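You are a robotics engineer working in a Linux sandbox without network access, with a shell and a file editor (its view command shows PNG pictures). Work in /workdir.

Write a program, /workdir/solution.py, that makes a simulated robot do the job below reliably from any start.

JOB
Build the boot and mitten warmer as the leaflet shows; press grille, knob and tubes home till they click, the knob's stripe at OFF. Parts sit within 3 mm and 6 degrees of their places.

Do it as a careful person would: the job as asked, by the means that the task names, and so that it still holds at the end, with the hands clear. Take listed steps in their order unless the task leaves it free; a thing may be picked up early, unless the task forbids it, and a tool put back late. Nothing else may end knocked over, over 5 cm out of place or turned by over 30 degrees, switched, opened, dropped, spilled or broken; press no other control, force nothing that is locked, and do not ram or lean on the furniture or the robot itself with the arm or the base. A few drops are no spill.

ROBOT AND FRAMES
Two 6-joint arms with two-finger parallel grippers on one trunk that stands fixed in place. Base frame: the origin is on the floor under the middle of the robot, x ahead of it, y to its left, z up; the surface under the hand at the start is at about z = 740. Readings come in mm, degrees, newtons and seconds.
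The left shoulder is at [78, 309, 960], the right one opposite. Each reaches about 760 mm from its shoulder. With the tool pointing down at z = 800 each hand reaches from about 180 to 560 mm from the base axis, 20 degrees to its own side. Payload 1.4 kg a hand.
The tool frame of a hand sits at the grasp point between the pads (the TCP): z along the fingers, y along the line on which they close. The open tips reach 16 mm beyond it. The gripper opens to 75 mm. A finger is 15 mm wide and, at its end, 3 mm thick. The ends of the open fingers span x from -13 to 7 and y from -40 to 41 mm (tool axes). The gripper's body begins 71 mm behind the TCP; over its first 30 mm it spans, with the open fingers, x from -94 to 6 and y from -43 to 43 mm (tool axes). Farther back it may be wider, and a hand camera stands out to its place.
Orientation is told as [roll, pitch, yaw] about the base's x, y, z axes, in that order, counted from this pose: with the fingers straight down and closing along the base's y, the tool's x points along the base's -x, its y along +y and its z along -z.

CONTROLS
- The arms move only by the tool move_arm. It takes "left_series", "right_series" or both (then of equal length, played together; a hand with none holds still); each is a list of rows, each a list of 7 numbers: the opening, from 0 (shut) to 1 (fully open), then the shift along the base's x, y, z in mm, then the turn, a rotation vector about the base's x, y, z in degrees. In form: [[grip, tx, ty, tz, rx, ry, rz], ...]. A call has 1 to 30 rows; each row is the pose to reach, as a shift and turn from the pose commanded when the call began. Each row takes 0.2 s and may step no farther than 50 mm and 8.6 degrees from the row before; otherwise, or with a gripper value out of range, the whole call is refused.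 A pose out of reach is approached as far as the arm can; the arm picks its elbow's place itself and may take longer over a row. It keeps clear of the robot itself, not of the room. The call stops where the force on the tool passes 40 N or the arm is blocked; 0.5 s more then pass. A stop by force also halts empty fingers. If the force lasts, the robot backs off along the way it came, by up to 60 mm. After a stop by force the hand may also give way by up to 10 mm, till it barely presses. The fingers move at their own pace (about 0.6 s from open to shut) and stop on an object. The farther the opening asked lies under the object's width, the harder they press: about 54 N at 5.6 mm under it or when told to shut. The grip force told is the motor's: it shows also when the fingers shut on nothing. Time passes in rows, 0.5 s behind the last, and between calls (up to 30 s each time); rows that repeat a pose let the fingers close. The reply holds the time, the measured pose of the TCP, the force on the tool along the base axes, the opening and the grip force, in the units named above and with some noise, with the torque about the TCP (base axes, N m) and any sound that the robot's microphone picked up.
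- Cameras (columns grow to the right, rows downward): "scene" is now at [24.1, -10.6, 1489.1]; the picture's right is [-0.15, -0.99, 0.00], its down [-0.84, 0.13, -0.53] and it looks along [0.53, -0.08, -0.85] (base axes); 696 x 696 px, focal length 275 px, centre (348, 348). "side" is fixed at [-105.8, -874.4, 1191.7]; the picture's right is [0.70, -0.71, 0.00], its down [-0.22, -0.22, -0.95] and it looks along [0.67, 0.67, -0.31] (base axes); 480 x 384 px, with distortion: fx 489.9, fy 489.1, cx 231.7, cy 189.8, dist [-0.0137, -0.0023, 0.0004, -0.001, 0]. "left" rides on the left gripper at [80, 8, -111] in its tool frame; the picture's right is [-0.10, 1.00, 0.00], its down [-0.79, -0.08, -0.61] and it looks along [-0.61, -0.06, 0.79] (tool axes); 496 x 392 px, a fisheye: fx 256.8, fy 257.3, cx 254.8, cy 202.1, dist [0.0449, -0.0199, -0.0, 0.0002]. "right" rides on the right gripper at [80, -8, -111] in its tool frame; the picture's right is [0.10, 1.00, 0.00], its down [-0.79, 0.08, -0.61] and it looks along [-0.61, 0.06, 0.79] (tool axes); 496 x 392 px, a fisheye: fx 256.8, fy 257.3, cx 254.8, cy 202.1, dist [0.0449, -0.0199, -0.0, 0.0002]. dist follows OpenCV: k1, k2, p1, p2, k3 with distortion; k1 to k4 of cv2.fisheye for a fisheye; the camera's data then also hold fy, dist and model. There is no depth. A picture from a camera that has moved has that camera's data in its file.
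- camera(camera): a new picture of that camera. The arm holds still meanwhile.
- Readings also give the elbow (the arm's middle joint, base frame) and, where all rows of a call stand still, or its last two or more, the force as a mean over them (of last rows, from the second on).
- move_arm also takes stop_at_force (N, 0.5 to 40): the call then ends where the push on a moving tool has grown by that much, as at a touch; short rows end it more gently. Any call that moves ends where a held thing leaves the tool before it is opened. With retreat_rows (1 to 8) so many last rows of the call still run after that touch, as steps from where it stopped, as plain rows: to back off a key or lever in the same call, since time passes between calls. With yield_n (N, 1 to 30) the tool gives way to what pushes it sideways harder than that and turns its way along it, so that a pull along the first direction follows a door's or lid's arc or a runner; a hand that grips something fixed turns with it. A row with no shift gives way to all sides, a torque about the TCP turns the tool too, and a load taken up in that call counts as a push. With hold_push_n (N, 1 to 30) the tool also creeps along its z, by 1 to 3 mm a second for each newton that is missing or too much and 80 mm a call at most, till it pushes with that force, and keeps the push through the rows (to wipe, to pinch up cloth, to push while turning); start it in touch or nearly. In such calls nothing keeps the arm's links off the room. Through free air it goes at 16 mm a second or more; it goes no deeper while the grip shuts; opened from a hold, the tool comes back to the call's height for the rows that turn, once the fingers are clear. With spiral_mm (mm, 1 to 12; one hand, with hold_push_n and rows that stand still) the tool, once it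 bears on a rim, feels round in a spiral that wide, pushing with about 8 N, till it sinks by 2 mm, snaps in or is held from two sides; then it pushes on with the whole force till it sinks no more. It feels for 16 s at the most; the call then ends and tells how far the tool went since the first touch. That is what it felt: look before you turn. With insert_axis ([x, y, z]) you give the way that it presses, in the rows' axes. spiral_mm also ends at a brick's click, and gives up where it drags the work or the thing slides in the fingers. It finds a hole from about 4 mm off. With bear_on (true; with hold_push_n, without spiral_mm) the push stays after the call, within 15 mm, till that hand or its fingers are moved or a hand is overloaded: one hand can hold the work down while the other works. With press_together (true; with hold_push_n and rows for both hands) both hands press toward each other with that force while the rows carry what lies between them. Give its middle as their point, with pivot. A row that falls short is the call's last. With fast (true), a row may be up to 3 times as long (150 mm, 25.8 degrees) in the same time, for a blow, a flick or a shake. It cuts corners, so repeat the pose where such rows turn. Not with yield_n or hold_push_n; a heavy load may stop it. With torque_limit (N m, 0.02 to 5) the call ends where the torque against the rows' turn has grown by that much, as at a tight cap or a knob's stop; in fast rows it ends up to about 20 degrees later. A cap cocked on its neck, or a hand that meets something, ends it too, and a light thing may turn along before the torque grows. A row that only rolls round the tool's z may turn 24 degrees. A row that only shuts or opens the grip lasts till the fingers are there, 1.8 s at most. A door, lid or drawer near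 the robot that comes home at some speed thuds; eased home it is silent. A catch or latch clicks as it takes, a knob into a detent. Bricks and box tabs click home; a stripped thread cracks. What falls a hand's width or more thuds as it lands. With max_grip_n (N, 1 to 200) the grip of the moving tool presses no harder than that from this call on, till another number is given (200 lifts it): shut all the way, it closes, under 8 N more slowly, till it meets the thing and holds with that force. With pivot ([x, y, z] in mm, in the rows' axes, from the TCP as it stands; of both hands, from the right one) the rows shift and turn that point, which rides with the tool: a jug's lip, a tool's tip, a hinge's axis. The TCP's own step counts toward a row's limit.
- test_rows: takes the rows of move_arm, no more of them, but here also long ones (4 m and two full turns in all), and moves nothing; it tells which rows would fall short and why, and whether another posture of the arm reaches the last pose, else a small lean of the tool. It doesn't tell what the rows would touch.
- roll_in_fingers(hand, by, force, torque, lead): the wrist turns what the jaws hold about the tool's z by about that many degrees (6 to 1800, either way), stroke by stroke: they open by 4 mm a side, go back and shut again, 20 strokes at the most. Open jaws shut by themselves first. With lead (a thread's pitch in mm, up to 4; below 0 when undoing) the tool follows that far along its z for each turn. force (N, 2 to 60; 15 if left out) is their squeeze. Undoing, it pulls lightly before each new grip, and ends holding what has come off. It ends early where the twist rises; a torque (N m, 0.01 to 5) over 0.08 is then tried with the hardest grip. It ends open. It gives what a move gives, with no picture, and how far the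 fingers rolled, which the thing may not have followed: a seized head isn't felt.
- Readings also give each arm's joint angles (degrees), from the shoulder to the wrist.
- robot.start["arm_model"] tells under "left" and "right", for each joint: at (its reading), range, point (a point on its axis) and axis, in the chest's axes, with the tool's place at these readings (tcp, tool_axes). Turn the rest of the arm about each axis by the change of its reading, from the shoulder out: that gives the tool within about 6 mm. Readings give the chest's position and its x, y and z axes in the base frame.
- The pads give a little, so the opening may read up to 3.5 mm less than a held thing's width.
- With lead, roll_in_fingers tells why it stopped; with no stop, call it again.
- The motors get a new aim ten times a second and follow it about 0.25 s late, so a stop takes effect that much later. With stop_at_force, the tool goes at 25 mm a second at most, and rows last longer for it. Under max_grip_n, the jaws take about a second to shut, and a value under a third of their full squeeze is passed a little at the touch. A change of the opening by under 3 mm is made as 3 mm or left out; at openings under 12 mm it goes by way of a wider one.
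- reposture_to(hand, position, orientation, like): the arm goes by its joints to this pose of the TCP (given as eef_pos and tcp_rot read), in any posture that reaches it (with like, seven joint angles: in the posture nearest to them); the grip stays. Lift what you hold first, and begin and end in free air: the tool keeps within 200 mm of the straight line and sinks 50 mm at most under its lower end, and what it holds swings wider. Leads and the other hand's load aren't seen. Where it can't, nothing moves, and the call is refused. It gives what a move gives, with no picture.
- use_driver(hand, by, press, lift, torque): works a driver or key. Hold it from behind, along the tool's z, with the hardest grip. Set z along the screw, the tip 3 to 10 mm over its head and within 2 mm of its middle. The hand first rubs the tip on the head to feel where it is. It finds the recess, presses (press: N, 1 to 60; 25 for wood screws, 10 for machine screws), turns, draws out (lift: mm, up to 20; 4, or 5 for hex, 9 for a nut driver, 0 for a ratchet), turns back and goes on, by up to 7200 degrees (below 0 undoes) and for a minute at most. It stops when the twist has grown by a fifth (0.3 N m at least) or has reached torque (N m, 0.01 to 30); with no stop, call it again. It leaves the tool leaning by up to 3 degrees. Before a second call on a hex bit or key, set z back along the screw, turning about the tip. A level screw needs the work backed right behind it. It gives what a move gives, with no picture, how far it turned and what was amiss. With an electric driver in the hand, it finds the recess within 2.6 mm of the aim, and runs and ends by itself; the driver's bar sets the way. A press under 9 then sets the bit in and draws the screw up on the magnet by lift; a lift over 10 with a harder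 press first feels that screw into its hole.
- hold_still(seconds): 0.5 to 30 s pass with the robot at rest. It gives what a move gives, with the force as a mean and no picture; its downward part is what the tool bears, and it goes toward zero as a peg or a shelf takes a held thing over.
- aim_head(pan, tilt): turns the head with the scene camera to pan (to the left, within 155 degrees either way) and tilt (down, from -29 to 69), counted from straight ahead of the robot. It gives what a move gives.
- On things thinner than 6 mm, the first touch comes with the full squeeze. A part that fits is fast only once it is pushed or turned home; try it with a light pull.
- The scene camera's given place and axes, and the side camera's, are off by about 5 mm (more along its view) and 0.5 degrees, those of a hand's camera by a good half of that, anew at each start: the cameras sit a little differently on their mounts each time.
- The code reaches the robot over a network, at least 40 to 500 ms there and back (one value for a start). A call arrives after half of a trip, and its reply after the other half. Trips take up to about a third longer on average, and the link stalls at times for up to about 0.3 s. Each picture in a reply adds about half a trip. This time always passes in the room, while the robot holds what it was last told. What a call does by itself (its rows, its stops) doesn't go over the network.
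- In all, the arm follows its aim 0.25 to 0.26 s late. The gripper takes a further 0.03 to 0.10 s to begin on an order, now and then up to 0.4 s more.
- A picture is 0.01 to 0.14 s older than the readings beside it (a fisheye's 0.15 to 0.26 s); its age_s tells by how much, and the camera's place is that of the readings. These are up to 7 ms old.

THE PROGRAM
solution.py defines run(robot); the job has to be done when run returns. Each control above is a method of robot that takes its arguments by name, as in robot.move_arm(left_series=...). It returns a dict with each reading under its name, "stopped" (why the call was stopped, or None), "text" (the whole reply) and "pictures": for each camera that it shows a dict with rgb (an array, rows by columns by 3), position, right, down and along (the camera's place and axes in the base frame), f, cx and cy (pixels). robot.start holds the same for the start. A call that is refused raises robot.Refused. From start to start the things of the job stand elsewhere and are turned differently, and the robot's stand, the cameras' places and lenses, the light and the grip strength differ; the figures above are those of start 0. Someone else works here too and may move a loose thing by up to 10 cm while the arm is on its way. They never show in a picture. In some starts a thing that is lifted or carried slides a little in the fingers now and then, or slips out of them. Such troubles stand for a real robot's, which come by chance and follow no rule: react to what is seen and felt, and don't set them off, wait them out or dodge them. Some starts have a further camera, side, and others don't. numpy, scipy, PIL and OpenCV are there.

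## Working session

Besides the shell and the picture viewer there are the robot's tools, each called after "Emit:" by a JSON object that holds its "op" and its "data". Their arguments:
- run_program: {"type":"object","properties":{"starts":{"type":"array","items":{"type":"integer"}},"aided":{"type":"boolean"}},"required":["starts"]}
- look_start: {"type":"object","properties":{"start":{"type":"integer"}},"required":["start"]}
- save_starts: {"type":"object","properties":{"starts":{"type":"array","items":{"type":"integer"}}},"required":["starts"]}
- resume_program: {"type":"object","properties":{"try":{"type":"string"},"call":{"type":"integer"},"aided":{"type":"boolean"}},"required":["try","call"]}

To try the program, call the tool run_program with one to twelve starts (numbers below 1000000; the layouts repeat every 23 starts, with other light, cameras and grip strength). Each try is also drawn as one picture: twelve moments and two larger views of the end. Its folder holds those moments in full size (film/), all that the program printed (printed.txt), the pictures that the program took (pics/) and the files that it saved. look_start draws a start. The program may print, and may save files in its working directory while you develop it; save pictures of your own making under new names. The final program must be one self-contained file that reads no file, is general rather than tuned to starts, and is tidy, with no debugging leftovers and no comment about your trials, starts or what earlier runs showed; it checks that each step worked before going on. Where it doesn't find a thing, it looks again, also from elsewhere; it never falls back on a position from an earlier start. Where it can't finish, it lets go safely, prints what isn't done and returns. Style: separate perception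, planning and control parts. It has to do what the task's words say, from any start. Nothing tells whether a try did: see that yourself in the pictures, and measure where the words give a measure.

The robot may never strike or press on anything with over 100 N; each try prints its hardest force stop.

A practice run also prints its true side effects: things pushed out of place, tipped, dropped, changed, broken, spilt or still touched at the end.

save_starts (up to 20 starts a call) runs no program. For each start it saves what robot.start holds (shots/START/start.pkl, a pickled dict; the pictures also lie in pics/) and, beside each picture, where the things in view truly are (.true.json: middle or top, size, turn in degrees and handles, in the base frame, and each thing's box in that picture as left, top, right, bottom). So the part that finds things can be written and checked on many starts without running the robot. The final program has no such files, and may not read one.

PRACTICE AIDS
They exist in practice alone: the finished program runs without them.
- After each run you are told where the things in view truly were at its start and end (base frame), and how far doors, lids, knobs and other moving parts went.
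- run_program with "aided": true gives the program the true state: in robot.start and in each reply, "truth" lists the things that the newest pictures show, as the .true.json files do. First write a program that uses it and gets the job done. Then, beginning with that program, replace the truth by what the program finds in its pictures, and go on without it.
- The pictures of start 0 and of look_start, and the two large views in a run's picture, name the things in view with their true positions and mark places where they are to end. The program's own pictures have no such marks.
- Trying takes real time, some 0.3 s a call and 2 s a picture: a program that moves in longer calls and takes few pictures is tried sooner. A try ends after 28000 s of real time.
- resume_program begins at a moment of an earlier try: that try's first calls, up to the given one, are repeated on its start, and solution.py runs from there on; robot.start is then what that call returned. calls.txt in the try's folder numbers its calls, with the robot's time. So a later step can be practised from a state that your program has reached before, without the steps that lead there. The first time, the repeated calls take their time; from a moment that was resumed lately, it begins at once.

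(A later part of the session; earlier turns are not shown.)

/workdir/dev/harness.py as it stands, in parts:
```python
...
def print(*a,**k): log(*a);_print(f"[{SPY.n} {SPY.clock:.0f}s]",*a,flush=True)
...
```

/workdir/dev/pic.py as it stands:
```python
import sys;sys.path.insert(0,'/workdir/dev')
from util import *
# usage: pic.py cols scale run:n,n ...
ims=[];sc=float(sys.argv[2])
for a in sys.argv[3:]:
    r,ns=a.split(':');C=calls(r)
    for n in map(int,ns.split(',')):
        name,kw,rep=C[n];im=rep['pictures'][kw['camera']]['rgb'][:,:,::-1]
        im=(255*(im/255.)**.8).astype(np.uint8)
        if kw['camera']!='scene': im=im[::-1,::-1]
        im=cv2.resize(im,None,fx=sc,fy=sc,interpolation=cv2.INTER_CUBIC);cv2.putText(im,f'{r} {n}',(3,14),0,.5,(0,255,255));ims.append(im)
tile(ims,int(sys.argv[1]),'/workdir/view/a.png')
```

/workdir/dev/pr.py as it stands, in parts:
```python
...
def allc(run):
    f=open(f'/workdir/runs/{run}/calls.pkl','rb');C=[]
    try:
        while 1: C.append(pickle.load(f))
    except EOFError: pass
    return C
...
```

```bash
cd /workdir; sed -n 292,342p src/f_perception.py; cd dev; python rid.py 02 03
```

```text
            self.tell_boards_apart()

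    def tell_boards_apart(self):
        """The two boards look alike from afar; the tubes' one is the one nearer to them."""
        boards = [thing for thing in self.world.fixtures if thing.shape is not LEAFLET]
        tubes = [origin(part.pose) for part in self.world.loose()
                 if part.shape in TUBES and part.pose is not None]
        if len(tubes) == 4 and all(board.pose is not None for board in boards):
            boards.sort(key=lambda board: np.linalg.norm(origin(board.pose) - np.mean(tubes, 0)))
            for board, shape in zip(boards, (TUBE_BOARD, NOZZLE_RACK)):
                board.pose, board.shape = shape.on_table(board.pose), shape

    def measure(self, view, thing):
        """Measures a loose thing from close by; tells whether it is there, None if hidden."""
        solids, wide = self.world.solids([thing]), leeway(thing.shape, thing.pose)
        if view.trace(thing.shape, thing.pose, solids)[3] < 0.3:
            return None
        if thing.doubt is None:
            fit = fit_widely([view], thing.shape, thing.pose, wide, solids)
        else:
            fit = fit_near_or_far(view, thing.shape, thing.pose, thing.doubt, wide, solids)
        if fit.support < 0.45:
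            return False
        if isinstance(thing.shape, Block):
            thing.pose = thing.shape.on_table(fit.pose)
            return True
        if thing.shape in TUBES and abs(fit.pose[2, 2]) < 0.5:
            expected, doubt = self.world.resting(thing.shape, fit.pose)
            rested = fit_pose([view], thing.shape, fit.pose, doubt, solids, (3, 2, 2), None, expected)
            fit = rested if rested.support > fit.support - 0.1 else fit
        pose = spun_like(fit.pose, thing.pose)
        if thing.shape is KNOB and shows_top(view, pose):
            pose = read_stripe(view, pose)
            if pose is None:
                return False
        thing.pose = pose
        thing.doubt = 4 * fit.covariance + variances(1.5 * view.pixel_size(origin(pose)), 0.4)
        return True

    def study(self, view, part):
        """Measures a part, searching the view if it has moved, and then the things next to it."""
        self.take_stock(view)
        if not self.measure(view, part):
            believed, gone = part.pose, self.is_there(view, part) is False
            part.lose()
            if not (self.find(view, part, area_around(part.last_place, 130), True)
                    and self.measure(view, part)):
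                if gone:
                    self.decoys.append((part.shape, believed))
                part.pose = None if gone else believed
                return False
/020_start1 221 mitt ax   10 tilt 1/1 tube None  0.1 ez -0.5 true off 1.2 read 0.8: -5.9 -17.6 True
/020_start1 241 mitt ax  -30 tilt 1/1 tube True  0.3 ez -0.6 true off 0.5 read 0.4: -5.6 -18.0 True
/020_start1 336 boot ax  -14 tilt 1/1 tube True  0.2 ez -0.3 true off 1.1 read 0.4: -6.4 -17.6 True
/020_start1 356 boot ax  -14 tilt 1/3 tube True  0.3 ez  1.0 true off 2.8 read 1.7: -9.0 -17.1 True
024_start44 220 mitt ax  -25 tilt 1/2 tube True  0.4 ez -0.9 true off 0.6 read 1.0: -7.1 -18.8 True
024_start44 240 mitt ax  -34 tilt 1/1 tube True  0.3 ez -0.4 true off 0.2 read 1.8: -6.9 -17.4 True
024_start44 330 boot ax  -24 tilt 1/2 tube True  0.3 ez  0.2 true off 0.7 read 0.4: -6.8 -18.1 True
024_start44 349 boot ax  -46 tilt 1/2 tube True  0.5 ez  0.1 true off 0.5 read 0.4: -4.1 POP -16.8 True
024_start55 216 mitt ax  -35 tilt 1/1 tube True  0.4 ez -0.2 true off 1.5 read 0.9: -9.5 -17.8 True
024_start55 236 mitt ax  -30 tilt 1/2 tube True  0.3 ez -1.2 true off 0.5 read 1.6: -5.5 -18.4 True
024_start55 331 boot ax  -30 tilt 1/3 tube True  0.4 ez  0.8 true off 0.5 read 1.1: -11.8 -17.8 True
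024_start55 368 boot ax  -40 tilt 2/2 tube True  0.1 ez  0.6 true off 1.1 read 1.2: -8.3 -17.5 True
024_start58 226 mitt ax  -35 tilt 2/2 tube True  0.9 ez -0.3 true off 2.8 read 2.1: -0.2 c-6.8 -17.7 True
024_start58 247 mitt ax  -40 tilt 1/1 tube True  0.4 ez -0.2 true off 1.9 read 0.8: -7.8 -18.1 True
024_start58 339 boot ax  -34 tilt 1/3 tube True  0.6 ez  3.3 true off 1.9 read 1.1: -12.9 -16.3 True
024_start58 358 boot ax  -50 tilt 2/3 tube True  0.2 ez  1.3 true off 1.5 read 1.2: -8.8 -16.4 True
024_start62 251 mitt ax  -30 tilt 2/3 tube True  0.3 ez -0.5 true off 0.4 read 0.1: -6.0 -18.8 True
024_start62 270 mitt ax  -40 tilt 1/2 tube None  0.1 ez -1.3 true off 0.2 read 1.4: -7.6 -17.2 True
024_start62 365 boot ax  -22 tilt 2/3 tube True  0.2 ez  0.4 true off 1.1 read 0.4: -5.1 -17.9 True
024_start62 384 boot ax  -55 tilt 0/0 tube True  0.5 ez -0.6 true off 5.3 read 3.1: -8.9 -16.7 True
025_start62 385 boot ax  -55 tilt 0/0 tube True  0.4 ez  0.3 true off 0.5 read 1.1: -4.8 s-14.4 True
026_start62 384 boot ax  -55 tilt 1/0 tube True  0.2 ez -0.1 true off 0.4 read 1.3: -3.2 s-11.9 True
026_start62 386 boot ax  -55 tilt 1/0 tube True  0.2 ez -0.1 true off 7.0 read 7.3: -13.3 -16.4 -3.5 s-12.1 True
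027_start62 478 boot ax  -58 tilt 1/2 tube True  0.5 ez -0.6 true off 1.4 read 1.1: -4.9 s-11.8 True
/028_start0 204 mitt ax  -25 tilt 1/1 tube True  0.2 ez -0.1 true off 1.5 read 2.2: -2.5 s-10.4 True
/028_start0 222 mitt ax  -35 tilt 1/1 tube None  0.7 ez -1.2 true off 1.2 read 1.2: -4.0 s-10.9 True
/028_start0 308 boot ax  -35 tilt 2/2 tube True  1.0 ez -0.6 true off 1.1 read 0.1: -2.5 c-2.1 c-2.5 False
/028_start0 314 boot ax  -33 tilt 3/1 tube True  0.7 ez  0.1 true off 2.3 read 0.6: -5.2 s-11.3 True
/028_start0 333 boot ax  -45 tilt 2/2 tube True  1.4 ez  3.9 true off 2.3 read 1.3: -1.6 c-0.8 c-4.8 s-10.1 True
028_start11 385 mitt ax  -44 tilt 0/0 tube True  0.2 ez -3.1 true off 1.9 read 0.7: -12.7 s-18.2 True
028_start11 404 mitt ax  -46 tilt 0/0 tube True  0.1 ez -1.4 true off 1.4 read 1.1: -6.0 s-10.2 True
028_start11 488 boot ax  -47 tilt 1/2 tube True  0.5 ez  0.4 true off 0.3 read 0.4: -4.7 s-16.4 True
028_start11 507 boot ax  -52 tilt 0/1 tube True  0.5 ez -0.9 true off 1.6 read 1.5: -4.0 s-14.5 True
028_start18 209 mitt ax  -26 tilt 2/3 tube True  0.2 ez -0.8 true off 0.9 read 0.4: -3.9 s-11.9 True
028_start18 229 mitt ax  -34 tilt 0/1 tube True  0.1 ez -2.0 true off 3.8 read 1.6: -1.0 c-2.2 c-2.5 False
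028_start18 235 mitt ax  -35 tilt 1/1 tube True  0.3 ez -1.3 true off 1.9 read 1.2: -4.7 s-11.6 True
028_start18 318 boot ax  -21 tilt 2/3 tube True  0.1 ez  0.7 true off 1.0 read 0.7: -5.3 s-14.0 True
028_start18 337 boot ax  -40 tilt 1/2 tube True  0.5 ez -0.2 true off 0.9 read 0.5: -7.7 s-11.4 True
028_start20 275 mitt ax  -26 tilt 1/2 tube True  0.2 ez -0.7 true off 1.0 read 0.8: -6.2 s-14.3 True
028_start20 294 mitt ax  -50 tilt 2/1 tube True  0.4 ez  0.2 true off 2.3 read 0.7: -4.2 s-9.8 True
028_start20 377 boot ax  -42 tilt 1/2 tube True  0.2 ez  0.3 true off 0.9 read 1.7: -8.3 s-11.9 True
028_start20 412 boot ax  -25 tilt 1/2 tube True  0.1 ez  0.9 true off 0.8 read 1.2: -3.6 s-9.5 True
/030_start2 282 mitt ax   10 tilt 1/0 tube None  0.2 ez  0.7 true off 1.0 read 0.5: -7.1 s-12.9 True
/030_start2 307 mitt ax  -25 tilt 2/2 tube True  0.2 ez -0.1 true off 1.7 read 1.6: -1.5 c-3.1 s-12.0 True
/030_start2 415 boot ax   15 tilt 2/3 tube None  0.2 ez -0.3 true off 0.4 read 0.9: -6.5 s-12.5 True
/030_start2 439 boot ax  -40 tilt 2/3 tube True  0.2 ez  0.7 true off 1.1 read 0.8: -10.0 s-14.9 True
/030_start3 263 mitt ax   16 tilt 1/1 tube None  0.1 ez  2.0 true off 0.5 read 0.8: -2.3 c-5.0 s-12.9 True
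/030_start3 287 mitt ax  -35 tilt 1/1 tube True  0.2 ez -0.4 true off 0.8 read 1.3: -3.3 s-8.9 c-13.0 s-10.1 True
/030_start3 414 boot ax  -24 tilt 1/3 tube True  0.3 ez  1.0 true off 1.5 read 0.9: -5.2 s-12.8 True
/030_start3 438 boot ax  -33 tilt 1/2 tube True  0.4 ez  1.2 true off 0.3 read 1.4: -5.4 s-9.0 POP c-10.1 True
/030_start3 485 boot ax   33 tilt 1/2 tube None  0.3 ez  0.2 true off 1.8 read 0.9: -1.8 POP c-8.6 s-12.7 True
/030_start3 532 boot ax  -39 tilt 2/2 tube True  0.1 ez  0.7 true off 0.7 read 0.9: -3.7 s-13.7 True
030_start31 239 mitt ax  -15 tilt 1/3 tube True  0.3 ez -0.8 true off 1.3 read 1.3: -5.7 s-13.3 True
030_start31 263 mitt ax  -40 tilt 1/1 tube None  0.1 ez -0.7 true off 1.2 read 1.0: -4.8 s-11.5 True
030_start31 393 boot ax  -19 tilt 1/2 tube True  0.2 ez -0.5 true off 1.5 read 0.6: -4.6 s-12.5 True
030_start31 417 boot ax  -30 tilt 2/3 tube True  0.2 ez  0.4 true off 1.8 read 1.1: -1.0 c-2.8 s-7.3 c-8.7 False
030_start31 425 boot ax  -30 tilt 1/1 tube True  0.2 ez  0.6 true off 1.4 read 0.6: -1.1 c-2.4 c-1.2 False
030_start31 432 boot ax  -30 tilt 0/1 tube True  0.2 ez  0.0 true off 6.0 read 5.4: -0.1 c-0.3 c-0.6 False
030_start31 439 boot ax  -30 tilt 1/1 tube True  0.2 ez -0.2 true off 2.7 read 3.3: -0.4 c-1.1 POP c-3.4 s-13.8 True
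030_start31 486 boot ax   36 tilt 6/1 tube None  0.3 ez  5.7 true off 3.2 read 2.5: 4.6 c4.2 POP c-1.0 s-8.9 False
030_start31 537 boot ax  -34 tilt 2/3 tube True  0.2 ez  0.3 true off 0.4 read 0.6: -6.8 s-14.7 True
/030_start5 263 mitt ax  -36 tilt 1/1 tube True  0.3 ez -0.6 true off 0.4 read 1.0: -4.7 s-7.0 c-10.5 s-7.4 c-10.9 s-11.7 True
/030_start5 290 mitt ax  -41 tilt 1/1 tube True  0.5 ez -0.7 true off 1.3 read 1.2: -4.8 s-11.3 True
/030_start5 392 boot ax  -34 tilt 1/3 tube True  0.1 ez  0.1 true off 0.4 read 1.3: -2.4 c-2.1 POP c-4.2 s-6.7 False
/030_start5 444 boot ax   30 tilt 1/1 tube None  0.3 ez  4.3 true off 0.4 read 0.2: -4.1 s-11.4 True
/030_start5 468 boot ax  -51 tilt 2/2 tube True  0.1 ez  0.4 true off 0.8 read 0.1: -7.1 s-15.2 True
/030_start6 300 mitt ax    9 tilt 1/1 tube None  0.6 ez  0.6 true off 1.2 read 0.6: -4.8 s-14.9 True
/030_start6 325 mitt ax    7 tilt 0/0 tube None  0.2 ez -0.2 true off 0.6 read 0.8: -4.7 s-11.8 True
/030_start6 428 boot ax  -14 tilt 2/4 tube True  0.1 ez  0.5 true off 2.4 read 1.1: -5.0 s-12.6 True
/030_start6 452 boot ax  -35 tilt 2/2 tube True  0.4 ez  0.6 true off 2.7 read 1.9: -1.2 c-6.8 s-13.3 True
/030_start7 251 mitt ax    9 tilt 0/0 tube None  0.1 ez  1.0 true off 0.1 read 0.8: -4.5 s-12.9 True
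/030_start7 276 mitt ax   14 tilt 1/0 tube None  0.7 ez -1.0 true off 1.4 read 0.2: -3.4 s-12.5 True
/030_start7 399 boot ax  -15 tilt 1/2 tube True  0.1 ez -0.1 true off 0.3 read 0.4: -6.0 s-13.8 True
/030_start7 423 boot ax  -35 tilt 1/2 tube True  0.4 ez  0.4 true off 0.4 read 0.2: -4.4 s-11.9 True
```

```bash
cd /workdir; cat dev/k4.py; cat dev/full.py; for s in 3 5 31; do grep -n "======== boot\|state" runs/030_start$s/log.txt | head; ls runs/030_start$s | grep state | tr '\n' ' '; done; awk -v a=388 -v b=400 '{n=substr($0,2,3)+0; if(n>=a&&n<=b)print}' runs/030_start5/log.txt;  awk -v a=412 -v b=446 '{n=substr($0,2,3)+0; if(n>=a&&n<=b)print}' runs/030_start31/log.txt
```

```text
RESUME='/workdir/runs/026_start62/state432.pkl'

349:[395   834] supply ======== boot nozzle (real 932s, 83 pics)
370:[419   881] supply ======== boot nozzle (real 976s, 88 pics)
413:[466   974] supply ======== boot nozzle (real 1077s, 97 pics)
455:[514  1066] supply ======== boot nozzle (real 1190s, 106 pics)
state112.pkl state138.pkl state166.pkl state189.pkl state214.pkl state244.pkl state269.pkl state294.pkl state3.pkl state320.pkl state345.pkl state370.pkl state395.pkl state419.pkl state451.pkl state46.pkl state466.pkl state498.pkl state514.pkl state537.pkl state70.pkl 336:[373   771] supply ======== boot nozzle (real 836s, 78 pics)
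386:[425   876] supply ======== boot nozzle (real 972s, 88 pics)
407:[449   924] supply ======== boot nozzle (real 1019s, 93 pics)
state109.pkl state137.pkl state166.pkl state195.pkl state218.pkl state244.pkl state272.pkl state295.pkl state3.pkl state324.pkl state349.pkl state373.pkl state409.pkl state42.pkl state425.pkl state449.pkl state473.pkl state68.pkl 344:[374   718] supply ======== boot nozzle (real 782s, 81 pics)
365:[398   762] supply ======== boot nozzle (real 833s, 86 pics)
433:[468   898] supply ======== boot nozzle (real 1020s, 98 pics)
480:[519   990] supply ======== boot nozzle (real 1132s, 108 pics)
state115.pkl state139.pkl state165.pkl state193.pkl state221.pkl state244.pkl state268.pkl state291.pkl state3.pkl state316.pkl state342.pkl state374.pkl state398.pkl state44.pkl state453.pkl state468.pkl state503.pkl state51.pkl state519.pkl state542.pkl state75.pkl [390   810]   look: right base True sup 0.88 vis 0.44 moved 1.5mm 0.2d surprise 1.6 
[390   810]   measure_held: sup 0.79 vis 0.56 moved 1.1mm 1.1d at [-1.1 -0.2  7.6] ax -34.1 0.7 ERR [-0.9  0.1 -0.4] tilt est 1 true 3 
[390   810]   measure_seated: long tube True sup 0.73 vis 0.49 moved 0.1mm 0.1d lean 0.1 ERR [-0.1 -0.4 -0.5] tilt est 0 true 0 
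[392   815]   steer: aim [0. 0.] F 0.0 h -4.5 circ 0 -> [-1.   0.9 -2.4] w 43.6 
[393   819]   steer: aim [0. 0.] F 0.0 h -4.5 circ 0.8 -> [ 0.2 -0.1 -2.1] w 43.6 
[394   822]   TEXT move_arm None pop
[394   822]   steer: aim [0. 0.] F 0.0 h -4.5 circ 1.2 -> [-0.2 -0.4 -4.2] w 43.6 
[395   825]   steer: aim [-0.2 -0.4] F 0.0 h -12.5 circ 0 -> [ 0.5 -0.9 -6.7] w 43.6 
[395   825]   seek: False 
[396   828]   steer: aim [ 0.5 -0.9] F 0.0 h 12.0 circ 0 -> [ 0.7 -1.5 15.1] w 43.6 
[398   829]   look: right base True sup 0.91 vis 0.44 moved 0.8mm 0.2d surprise 1.1 
[398   829]   measure_held: sup 0.81 vis 0.56 moved 1.0mm 0.3d at [-1.2 -0.4  7.8] ax -35.1 0.2 ERR [-0.3  0.2 -0.6] tilt est 0 true 1 
[398   829]   measure_seated: long tube True sup 0.82 vis 0.56 moved 0.4mm 0.1d lean 0.1 ERR [-0.1  1.  -1.3] tilt est 0 true 0 
[398   829] Setback: the long tube has come loose.
[398   829] clear_hands 
[415   792]   look: right base True sup 0.98 vis 0.41 moved 1.5mm 0.2d surprise 2.0 
[415   792]   measure_held: sup 0.80 vis 0.52 moved 0.2mm 0.1d at [ 0.3 -0.   6.9] ax -30.2 -0.1 ERR [-0.9 -1.  -0.2] tilt est 2 true 3 
[415   792]   measure_seated: long tube True sup 0.76 vis 0.46 moved 0.3mm 0.2d lean 0.2 ERR [-1.  -0.3 -0.6] tilt est 0 true 0 
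[417   797]   steer: aim [0. 0.] F 0.0 h -4.5 circ 0 -> [ 0.1  1.1 -1. ] w 44.5 
[418   801]   steer: aim [0. 0.] F 0.0 h -4.5 circ 0.8 -> [-0.5  0.1 -2.8] w 44.5 
[419   804]   steer: aim [-0.5  0.1] F 0.0 h -12.5 circ 0 -> [ 0.9  0.3 -7.3] w 44.5 
[420   807]   steer: aim [0. 0.] F 0.0 h -11.8 circ 1.2 -> [ 0.8  0.  -8.7] w 44.5 
[420   807]   seek: False 
[421   809]   steer: aim [0.8 0. ] F 0.0 h 12.0 circ 0 -> [ 1.6  0.9 16.7] w 44.5 
[423   810]   look: right base True sup 0.89 vis 0.42 moved 0.7mm 0.1d surprise 1.0 
[423   810]   measure_held: sup 0.92 vis 0.46 moved 0.8mm 0.6d at [0.8 0.  6.7] ax -29.7 -0.5 ERR [-1.6 -1.5  0.1] tilt est 1 true 1 
[423   810]   measure_seated: long tube True sup 0.83 vis 0.53 moved 0.3mm 0.2d lean 0.2 ERR [-1.1 -0.2 -0.5] tilt est 0 true 0 
[425   816]   steer: aim [0. 0.] F 0.0 h -4.5 circ 0 -> [ 0.5 -0.3 -1.1] w 44.5 
[426   819]   steer: aim [0. 0.] F 0.0 h -4.5 circ 0.8 -> [ 0.5 -0.6 -2.4] w 44.5 
[427   822]   steer: aim [0. 0.] F 0.0 h -4.5 circ 1.2 -> [-0.   0.4 -1.2] w 44.5 
[427   822]   seek: False 
[428   824]   steer: aim [-0.   0.4] F 0.0 h 12.0 circ 0 -> [ 0.1  0.8 16.3] w 44.5 
[430   826]   look: right base True sup 0.95 vis 0.41 moved 1.1mm 0.2d surprise 1.8 
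[430   826]   measure_held: sup 0.81 vis 0.47 moved 0.4mm 0.8d at [ 0.5 -0.1  7. ] ax -30.5 -0.7 ERR [-0.9 -1.  -0.5] tilt est 0 true 1 
[430   826]   measure_seated: long tube True sup 0.81 vis 0.53 moved 0.2mm 0.2d lean 0.2 ERR [-1.1 -0.2 -0.5] tilt est 0 true 0 
[432   831]   steer: aim [1.5 3.7] F 0.0 h -4.5 circ 0 -> [ 2.6  4.7 -0.1] w 44.5 
[433   834]   steer: aim [1.5 3.7] F 0.0 h -4.5 circ 0.8 -> [ 1.7  5.5 -0.3] w 44.5 
[434   838]   steer: aim [1.5 3.7] F 0.0 h -4.5 circ 1.2 -> [ 2.3  5.1 -0.6] w 44.5 
[434   838]   seek: False 
[435   840]   steer: aim [2.3 5.1] F 0.0 h 12.0 circ 0 -> [ 2.4  6.4 16.4] w 44.5 
[437   841]   look: right base True sup 0.91 vis 0.42 moved 0.2mm 0.1d surprise 0.3 
[437   841]   measure_held: sup 0.87 vis 0.47 moved 0.5mm 0.8d at [0.5 0.  7. ] ax -29.9 -0.8 ERR [-1.4 -0.9 -0.6] tilt est 1 true 1 
[437   841]   measure_seated: long tube True sup 0.80 vis 0.59 moved 0.3mm 0.2d lean 0.2 ERR [-1.  -0.3 -0.4] tilt est 0 true 0 
[439   846]   steer: aim [-1.5 -3.7] F 0.0 h -4.5 circ 0 -> [-0.1 -3.3 -0.4] w 44.5 
[440   850]   steer: aim [-1.5 -3.7] F 0.0 h -4.5 circ 0.8 -> [-0.3 -2.2 -1.1] w 44.5 
[441   853]   TEXT move_arm None pop
[441   853]   steer: aim [-1.5 -3.7] F 0.0 h -4.5 circ 1.2 -> [ 0.1 -4.  -3.4] w 44.5 
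[442   856]   steer: aim [ 0.1 -4. ] F 0.0 h -12.5 circ 0 -> [ -0.1  -3.  -13.8] w 44.5 
[442   856]   seek: True 
[442   856] Setback: the long tube has come loose.
[442   856] clear_hands 
[445   859]  look: right base True sup 0.96 vis 0.42 moved 1.1mm 0.1d surprise 2.5 
[445   859]  measure_held: sup 0.90 vis 0.45 moved 0.7mm 0.6d at [0.7 0.  6.7] ax -30.3 -0.6 ERR [-1.4 -1.2 -0.9] tilt est 1 true 2 
[445   859]  put_down 
```

```bash
cd /workdir; awk -v a=466 -v b=492 '{n=substr($0,2,3)+0; if(n>=a&&n<=b)print}' runs/030_start31/log.txt; echo; awk -v a=425 -v b=446 '{n=substr($0,2,3)+0; if(n>=a&&n<=b)print}' runs/030_start5/log.txt; grep -n "def fit_near_or_far" -A22 src/e_vision.py
```

```text
[466   897]  let_go:  
[468   898]  look: right base True sup 0.88 vis 0.28 moved 1.1mm 0.3d surprise 1.6 
[468   898]  measure_seated: long tube True sup 0.91 vis 0.58 moved 0.7mm 0.3d lean 0.3 ERR [-1.4  0.5 -0.2] tilt est 0 true 0 
[468   898] supply ======== boot nozzle (real 1020s, 98 pics)
[468   898]  next_move: boot nozzle right cost 2.7 sure True from [ 360. -340.  774.] lean 30 roll 0 to (111.0, 38.0) lean 30 hold -0 open 57 
[471   905]  look: right base False  
[471   905]  measure: boot nozzle True sup 0.92 vis 1.00 moved 2.2mm 0.1d [ 359.2 -338.4  775.5] lean 0 ERR [-2.5  1.   1.5] tilt est 0 true 0 
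[471   905]  measure: rack None  [ 499.9 -212.3  758. ] lean 0  
[471   905]  next_move: boot nozzle right cost 2.7 sure True from [ 359. -338.  776.] lean 30 roll 0 to (111.0, 38.0) lean 30 hold -0 open 57 
[475   912]  look: right base False  
[475   912]  measure: boot nozzle True sup 0.82 vis 1.00 moved 1.6mm 0.2d [ 358.9 -339.4  776.8] lean 0 ERR [-2.8 -0.   2.8] tilt est 0 true 0 
[477   917]  grip: width 44.5 at [ 0.4 -0.   9. ] ax 29.9 0.0 
[480   920]  look: right base False  
[480   920]  measure_held: sup 0.89 vis 0.61 moved 1.7mm 0.3d at [0.1 0.1 7.3] ax 29.8 -0.3 ERR [-2.2  0.5  3. ] tilt est 1 true 0 
[480   920]  fit 
[484   927]   look: right base False  
[484   927]   measure_held: sup 0.99 vis 0.61 moved 4.0mm 5.6d at [ 0.2 -0.4  5. ] ax 35.5 -0.2 ERR [-1.6 -0.8  5.5] tilt est 6 true 1 
[484   927]   measure_seated: long tube None sup 0.00 vis 0.00 moved 0.0mm 0.0d lean 0.3 ERR [-1.4  0.5 -0.2] tilt est 0 true 0 
[486   932]   steer: aim [-0.  0.] F 0.0 h -4.5 circ 0 -> [2.4 0.5 4.6] w 44.5 
[487   935]   steer: aim [-0.  0.] F 0.0 h 0.1 circ 0.8 -> [ 0.7 -0.5  4.2] w 44.5 
[488   939]   TEXT move_arm None pop
[488   939]   steer: aim [-0.  0.] F 0.0 h 0.1 circ 1.2 -> [-0.7 -0.4 -1. ] w 44.5 
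[489   942]   steer: aim [-0.7 -0.4] F 0.0 h -12.5 circ 0 -> [-0.4  0.2 -8.9] w 44.5 
[489   942]   seek: False 
[490   944]   steer: aim [-0.4  0.2] F 0.0 h 12.0 circ 0 -> [-1.6 -0.4  5.4] w 44.5 
[492   945]   look: right base False  
[492   945]   measure_held: sup 0.85 vis 0.59 moved 0.3mm 0.6d at [ 0.2 -0.6  4.8] ax 36.2 -0.2 ERR [-1.8  0.   5.1] tilt est 1 true 6 
[492   945]   measure_seated: long tube None sup 0.00 vis 0.00 moved 0.0mm 0.0d lean 0.3 ERR [-1.4 -0.5 -1.2] tilt est 0 true 0 
[492   945] Setback: the long tube has come loose.
[492   945] clear_hands 

[425   876]  look: right base True sup 0.86 vis 0.32 moved 0.8mm 0.4d surprise 1.3 
[425   876]  measure_seated: long tube True sup 0.88 vis 0.64 moved 0.8mm 0.3d lean 0.3 ERR [-0.5  0.2  0. ] tilt est 0 true 0 
[425   876] supply ======== boot nozzle (real 972s, 88 pics)
[425   876]  next_move: boot nozzle right cost 2.7 sure True from [ 400. -400.  774.] lean 30 roll 0 to (111.0, 38.0) lean 30 hold -0 open 57 
[428   883]  look: right base False  
[428   883]  measure: boot nozzle True sup 0.90 vis 1.00 moved 2.7mm 0.1d [ 398.1 -401.2  775.5] lean 0 ERR [-3.  -0.5  1.5] tilt est 0 true 0 
[428   883]  next_move: boot nozzle right cost 2.7 sure True from [ 398. -401.  776.] lean 30 roll -0 to (111.0, 38.0) lean 30 hold -0 open 57 
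[432   890]  look: right base False  
[432   890]  measure: boot nozzle True sup 0.93 vis 1.00 moved 3.3mm 0.3d [ 398.2 -401.   778.8] lean 0 ERR [-3.  -0.2  4.8] tilt est 0 true 0 
[434   896]  grip: width 44.6 at [-0.  -0.   8.5] ax 30.1 -0.0 
[437   899]  look: right base False  
[437   899]  measure_held: sup 0.81 vis 0.62 moved 0.8mm 1.0d at [ 0.7 -0.1  8.3] ax 31.1 -0.2 ERR [-2.4  0.2  4.2] tilt est 1 true 0 
[437   899]  fit 
[437   899]   route: right 121 min gap 15 
[442   911]   look: right base False  
[442   911]   measure_held: sup 0.93 vis 0.62 moved 1.3mm 0.5d at [ 1.2 -0.4  8.2] ax 30.4 -0.4 ERR [-0.1 -0.1  4.3] tilt est 1 true 1 
[442   911]   measure_seated: long tube None sup 0.00 vis 0.00 moved 0.0mm 0.0d lean 0.3 ERR [-0.5  0.2  0. ] tilt est 0 true 0 
[444   917]   steer: aim [-0.  0.] F 0.0 h -4.5 circ 0 -> [-0.  -0.2 -4.1] w 44.6 
[445   920]   steer: aim [-0.  -0.2] F 0.0 h -12.5 circ 0 -> [  0.9  -1.1 -11.4] w 44.6 
[445   920]   seek: True 
268:def fit_near_or_far(view, shape, pose, near, far, solids=()):
269-    """Fits within a tight prior, unless a wide one allows a clearly better fit."""
270-    fit = fit_pose([view], shape, pose, near, solids, (5, 3, 2, 2))
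271-    if fit.support < 0.75:
272-        wide = fit_widely([view], shape, pose, far, solids)
273-        if wide.support > fit.support + 0.15:
274-            return wide
275-    return fit
276-
277-
278-def silhouette(pixels, size, blur):
279-    """An image of the hull of some pixels, blurred as the camera would."""
280-    fine = np.zeros(size[::-1] * 6, np.uint8)
281-    cv2.fillConvexPoly(fine, cv2.convexHull(np.int32(16 * (6 * pixels + 2.5))), 1, cv2.LINE_8, 4)
282-    image = cv2.resize(np.float32(fine), tuple(size), interpolation=cv2.INTER_AREA)
283-    return cv2.GaussianBlur(image, (0, 0), blur)
284-
285-
286-def measure_chamfer(view, end):
287-    """How chamfered a tube's end is, from -0.5 for square to 0.5 for a foot, and its variance.
288-
289-    The tube, which is less warm in colour than the wood behind it, runs along the pose's z.
290-    """
```

```bash
cd /workdir; awk -v a=283 -v b=345 '{n=substr($0,2,3)+0; if(n>=a&&n<=b)print}' runs/030_start7/log.txt | cut -c1-220
```

```text
[286   632]  look: left base False  
[286   632]  measure: long tube True sup 0.97 vis 1.00 moved 0.9mm 0.3d [428.4 548.6 756.1] lean 90 ERR [0.4 2.8 0.1] tilt est 90 true 90 
[286   632]  measure: long tube True sup 1.00 vis 0.50 moved 0.3mm 1.4d [519.6 605.2 758.3] lean 95 ERR [ 1.9  2.9 -3.7] tilt est 85 true 85 
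[286   632]  measure: board True sup 0.98 vis 0.53 moved 2.4mm 0.1d [505.4 414.5 752. ] lean 0  
[286   632]  find_foot 
[286   632]   weigh_ends: 3.6 
[289   638]   look: left base False  
[289   638]   measure: long tube True sup 0.99 vis 1.00 moved 0.3mm 0.7d [429.7 549.4 756.2] lean 89 ERR [1.7 3.5 0.2] tilt est 89 true 90 
[289   638]   measure: long tube True sup 0.94 vis 0.82 moved 0.1mm 0.3d [519.3 604.8 762.9] lean 95 ERR [1.6 2.4 0.9] tilt est 85 true 85 
[289   638]   measure: board True sup 0.79 vis 0.89 moved 2.0mm 0.3d [506.  412.9 752. ] lean 0  
[289   638]   weigh_ends: 15.2 
[289   638]  find_foot: odds 18.8 axis [0.2 1.  0. ] 
[289   638]  next_move: long tube left cost 9.1 sure True from [430. 549. 756.] lean 24 roll -8 to (-111.0, 38.0) lean 66 hold 0 open 44 
[293   648]  look: left base False  
[293   648]  measure: long tube True sup 0.89 vis 0.94 moved 0.6mm 0.3d [430.7 551.  755.9] lean 90 ERR [ 2.7  5.1 -0.1] tilt est 90 true 90 
[294   652] Setback: something is in the fingers' way.
[294   652] clear_hands 
[295   654] supply ======== long tube (real 699s, 62 pics)
[295   654]  next_move: long tube left cost 9.6 sure True from [519. 605. 763.] lean 1 roll 0 to [380. 300. 756.] lean 6 hold -0 open 44 cpu 8s
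[298   669]  look: left base False  
[298   669]  measure: long tube True sup 0.90 vis 1.00 moved 0.3mm 0.1d [518.9 607.1 761.4] lean 95 ERR [ 1.2  4.7 -0.6] tilt est 85 true 85 
[298   669]  measure: long tube True sup 0.97 vis 0.61 moved 0.4mm 0.2d [430.5 551.2 755.8] lean 90 ERR [ 1.5  4.4 -0.2] tilt est 90 true 90 
[298   669]  measure: board None  [506.  412.9 752. ] lean 0  
[298   669]  find_foot 
[298   669]   weigh_ends: -5.2 
[301   675]   look: left base False  
[301   675]   measure: long tube True sup 0.90 vis 1.00 moved 0.2mm 0.6d [518.9 606.5 763.2] lean 84 ERR [1.3 4.1 1.2] tilt est 84 true 85 
[301   675]   measure: long tube None sup 0.90 vis 1.00 moved 0.2mm 0.6d [430.5 551.2 755.8] lean 90 ERR [ 1.5  4.4 -0.2] tilt est 90 true 90 
[301   675]   measure: board True sup 0.93 vis 0.45 moved 4.7mm 0.2d [505.3 408.2 752. ] lean 0  
[301   675]   weigh_ends: 11.7 
[301   675]  find_foot: odds 16.9 axis [ 0.2 -1.   0.1] 
[301   675]  next_move: long tube left cost 2.9 sure True from [519. 607. 763.] lean 42 roll -0 to (-111.0, 38.0) lean 42 hold 0 open 44 
[305   684]  look: left base False  
[305   684]  measure: long tube True sup 0.83 vis 1.00 moved 0.2mm 0.0d [518.3 604.3 764.8] lean 85 ERR [0.7 1.9 2.8] tilt est 85 true 85 
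[307   690]  grip: width 30.8 at [-1.2  0.   9.5] ax 42.1 -0.0 
[310   693]  look: left base False  
[310   693]  measure_held: sup 0.92 vis 0.81 moved 0.6mm 0.5d at [-1.7 -0.2  9.4] ax 42.6 0.1 ERR [1.  2.2 3.7] tilt est 85 true 84 
[310   693]  fit 
[314   702]   look: left base True sup 0.98 vis 0.33 moved 2.2mm 0.3d surprise 2.2 
[314   702]   measure_held: sup 0.88 vis 0.58 moved 0.3mm 0.4d at [-1.1  0.1  9.8] ax 42.5 0.1 ERR [0.7 0.5 1.7] tilt est 0 true 0 
[316   708]   steer: aim [0. 0.] F 3.0 h -1.0 circ 0 -> [ 1.4  2.  -6.1] w 30.8 
[317   712]   steer: aim [1.4 2. ] F 3.9 h -20.0 circ 0 -> [  0.1   0.8 -17.8] w 30.8 
[317   712]   seek: True 
[318   716]   TEXT move_arm None snap
[318   716]   steer: aim [0.1 0.8] F 21.0 h -17.8 circ 0 -> [  0.2   0.4 -18.1] w 30.8 
[318   716]   press_home: press: True 
[320   719]   let_go:  
[322   720]   look: left base True sup 0.92 vis 0.37 moved 1.0mm 0.1d surprise 1.6 
[322   720]   measure_seated: long tube True sup 1.00 vis 0.64 moved 0.9mm 0.2d lean 0.2 ERR [0.4 0.2 0.4] tilt est 0 true 0 
[322   720] supply ======== long tube (real 771s, 68 pics)
[322   720]  next_move: long tube left cost 9.9 sure True from [430. 551. 756.] lean 25 roll -8 to (111.0, 38.0) lean 66 hold 0 open 44 
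[325   727]  look: left base False  
[325   727]  measure: long tube True sup 0.99 vis 1.00 moved 0.4mm 0.6d [429.3 550.1 756.1] lean 90 ERR [-0.4  2.6  0.1] tilt est 90 true 90 
[325   727]  measure: board True sup 1.00 vis 0.57 moved 7.2mm 0.2d [505.6 415.4 752. ] lean 0  
[325   727]  next_move: long tube left cost 9.4 sure True from [429. 550. 756.] lean 25 roll -7 to (111.0, 38.0) lean 66 hold 0 open 44 
[329   735]  look: left base False  
[329   735]  measure: long tube True sup 0.95 vis 0.91 moved 0.4mm 0.1d [430.5 554.1 756.3] lean 90 ERR [0.8 6.6 0.3] tilt est 90 true 90 
[330   739] Setback: something is in the fingers' way.
[330   739] clear_hands 
[331   740] supply ======== long tube (real 792s, 70 pics)
[331   740]  next_move: long tube left cost 10.7 sure True from [431. 554. 756.] lean 12 roll 0 to [380. 400. 756.] lean 12 hold -0 open 44 
[331   740]  route: left 65 min gap -10 
[335   750]  look: left base False  
[335   750]  measure: long tube True sup 0.88 vis 1.00 moved 0.6mm 1.4d [451.  545.4 756.1] lean 90 ERR [-1.8  2.7  0.1] tilt est 90 true 90 
[335   750]  measure: board True sup 1.00 vis 0.52 moved 1.7mm 0.1d [504.1 414.9 752. ] lean 0  
[335   750]  next_move: long tube left cost 11.1 sure True from [451. 545. 756.] lean 0 roll 0 to [380. 400. 756.] lean 0 hold 16 open 44 cpu 3s
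[339   760]  look: left base False  
[339   760]  measure: long tube True sup 0.88 vis 1.00 moved 0.5mm 0.1d [451.5 546.6 756.5] lean 89 ERR [-1.3  4.   0.5] tilt est 89 true 90 
[342   768]  grip: width 30.8 at [16.  0.  8.] ax -89.8 0.0 
[345   771]  look: left base False  
[345   771]  measure_held: sup 0.95 vis 0.65 moved 1.0mm 0.6d at [16.5  0.   7.1] ax -89.2 -0.1 ERR [-1.1  4.   0.5] tilt est 89 true 90 
[345   771]  put_down 
```

```bash
cd /workdir/dev; cat pr.py | head -30; cat > x1.py <<'E'
from pr import *
c=allc('030_start7')
for n in (291,292,293,294,295,327,328,329,330,331):
    name,kw,r=c[n]
    print(n,name,{k:(len(v),np.round(v[-1],1)) if 'series' in k else v for k,v in kw.items()},r.get('left_eef_pos'),r.get('left_tcp_rot'),r.get('left_force'),r.get('left_joint angles'),r.get('stopped'),r.get('left_width'))
for n in (293,329):
  for t in c[n][2]['truth']:
    print(n,t['name'],t['centre'],t.get('yaw'),t.get('tilt'))
E
python x1.py; python pic.py 2 1.3 030_start7:293,329; ls ../runs/030_start7/ | grep -i "v29\|v32\|v33"
```

```text
from util import *
def allc(run):
    f=open(f'/workdir/runs/{run}/calls.pkl','rb');C=[]
    try:
        while 1: C.append(pickle.load(f))
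    except EOFError: pass
    return C
if __name__=='__main__':
  import re
  R=[]
  for d in sorted(sum((glob.glob(f'/workdir/runs/{p}*') for p in sys.argv[1:]),[])):
    run=d.split('/')[-1];C=allc(run);prev=None
    for i,c in enumerate(C):
        if not isinstance(c[2],dict) or 'right_eef_pos' not in c[2]: continue
        if c[0]=='move_arm':
            s='right' if 'right_series' in c[1] else 'left';S=np.array(c[1][s+'_series']);r=c[2]
            moved=np.linalg.norm(np.array(r[s+'_eef_pos'])-prev[s+'_eef_pos'])
            if S[-1,0]==0 and S[-1,3]<-25 and moved<20:
                m=re.search(r'row (\d+)',r['stopped'] or '')
                k=int(m[1]) if m else 0
                R.append((np.linalg.norm(S[-1,1:4]),run,i,len(S),k,np.linalg.norm(S[:,1:4],axis=1).round(),np.linalg.norm(S[-1,4:]).round(),r.get('heard'),round(r['clock']-prev['clock'],1)))
        prev=c[2]
  for x in sorted(R,key=lambda x:x[0]): print(f"{x[0]:.0f}",*x[1:5],'rot',x[6],x[7],x[8], x[5][-6:] if x[4] else '')
291 move_arm {'left_series': (6, array([ 0.7, -0.9,  0.7,  0.2, -0.1,  0. ,  0.1]))} [415.9, 555.5, 785.2] [-11.3, 19.0, 71.5] [-2.2, -1.9, -0.9] [-45.0, 71.5, 0.0, 42.9, 77.7, 71.5, 26.4] None 50.0
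292 hold_still {'seconds': 0.5} [416.0, 555.6, 785.2] [-11.3, 19.0, 71.5] [-1.6, -1.4, -0.2] [-45.0, 71.5, 0.0, 42.9, 77.7, 71.5, 26.4] None 50.0
293 camera {'camera': 'left'} None None None None None None
294 move_arm {'left_series': (13, array([  0.7,   4.5,   1.1, -29.9,  -0.7,   0.2,  -0.2]))} [428.3, 564.6, 756.6] [-12.5, 17.4, 70.9] [4.5, 3.6, 0.0] [-44.8, 78.0, 0.0, 35.8, 76.4, 71.2, 26.3] None 50.0
295 move_arm {'left_series': (4, array([ 0.7,  3.7,  9.1, 30.6,  1.9, -1.7, -0.1]))} [435.3, 574.4, 780.0] [-14.0, 14.3, 70.4] [8.4, 10.4, -2.7] [-45.0, 75.2, 0.0, 35.1, 76.6, 71.3, 26.0] None 50.0
327 move_arm {'left_series': (6, array([ 0.7,  0.6, -0.8,  0. , -0. , -0. , -0.1]))} [425.8, 567.8, 783.0] [-12.8, 16.0, 70.1] [-10.7, -12.9, 1.2] [-45.1, 73.5, 0.0, 38.2, 77.3, 71.7, 25.4] None 49.8
328 hold_still {'seconds': 0.5} [427.8, 568.2, 783.4] [-12.9, 15.7, 70.0] [-3.6, -4.5, -0.8] [-45.0, 73.6, 0.0, 37.9, 77.2, 71.7, 25.4] None 49.8
329 camera {'camera': 'left'} None None None None None None
330 move_arm {'left_series': (13, array([  0.7,   2.4,  -0.9, -28.6,  -0.9,   0.7,  -0.1]))} [437.2, 570.2, 757.3] [-13.8, 15.4, 70.0] [4.0, 2.6, 1.9] [-44.6, 78.7, 0.0, 33.5, 75.7, 71.0, 26.0] None 49.6
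331 move_arm {'left_series': (4, array([ 0.7, 11.2, 13.1, 30.1,  3.1, -3.7,  0.3]))} [446.5, 582.8, 778.7] [-15.7, 11.5, 69.3] [9.1, 8.6, -3.1] [-44.8, 76.4, 0.0, 32.2, 75.2, 71.0, 25.4] None 49.8
293 blower base [363.0, 36.0, 773.0] -94.0 0
293 fan impeller [336.0, 133.0, 788.0] -21.0 0
293 charcoal cartridge [330.0, 58.0, 795.0] -167.0 0
293 charcoal cartridge [326.0, 2.0, 795.0] -57.0 0
293 boot nozzle [601.0, -21.0, 774.0] 102.0 0
293 mitten nozzle [404.0, 70.0, 886.0] -74.0 0
293 mitten nozzle [398.0, -4.0, 886.0] 53.0 0
293 boot nozzle [370.0, -173.0, 774.0] -141.0 0
293 long air tube [518.0, 591.0, 762.0] 10.0 85
293 short air tube [403.0, 70.0, 820.0] 103.0 0
293 short air tube [398.0, -4.0, 820.0] -123.0 0
293 long air tube [428.0, 535.0, 756.0] 166.0 90
293 fan grille [335.0, 133.0, 799.0] -8.0 0
293 timer knob [322.0, -66.0, 805.0] -94.0 0
293 tube board [504.0, 400.0, 753.0] -88.0 0
329 blower base [363.0, 36.0, 773.0] -94.0 0
329 fan impeller [336.0, 133.0, 788.0] -21.0 0
329 charcoal cartridge [330.0, 58.0, 795.0] -167.0 0
329 charcoal cartridge [326.0, 2.0, 795.0] -57.0 0
329 boot nozzle [601.0, -21.0, 774.0] 102.0 0
329 mitten nozzle [404.0, 70.0, 886.0] -74.0 0
329 mitten nozzle [398.0, -4.0, 886.0] 53.0 0
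329 boot nozzle [370.0, -173.0, 774.0] -141.0 0
329 long air tube [408.0, 144.0, 843.0] -43.0 0
329 short air tube [403.0, 70.0, 820.0] 103.0 0
329 short air tube [398.0, -4.0, 820.0] -123.0 0
329 long air tube [429.0, 536.0, 756.0] 165.0 90
329 fan grille [335.0, 133.0, 799.0] -8.0 0
329 timer knob [322.0, -66.0, 805.0] -94.0 0
329 tube board [504.0, 400.0, 753.0] -88.0 0
v293.jpg
v298.jpg
v322.jpg
v325.jpg
v329.jpg
v335.jpg
v339.jpg
```

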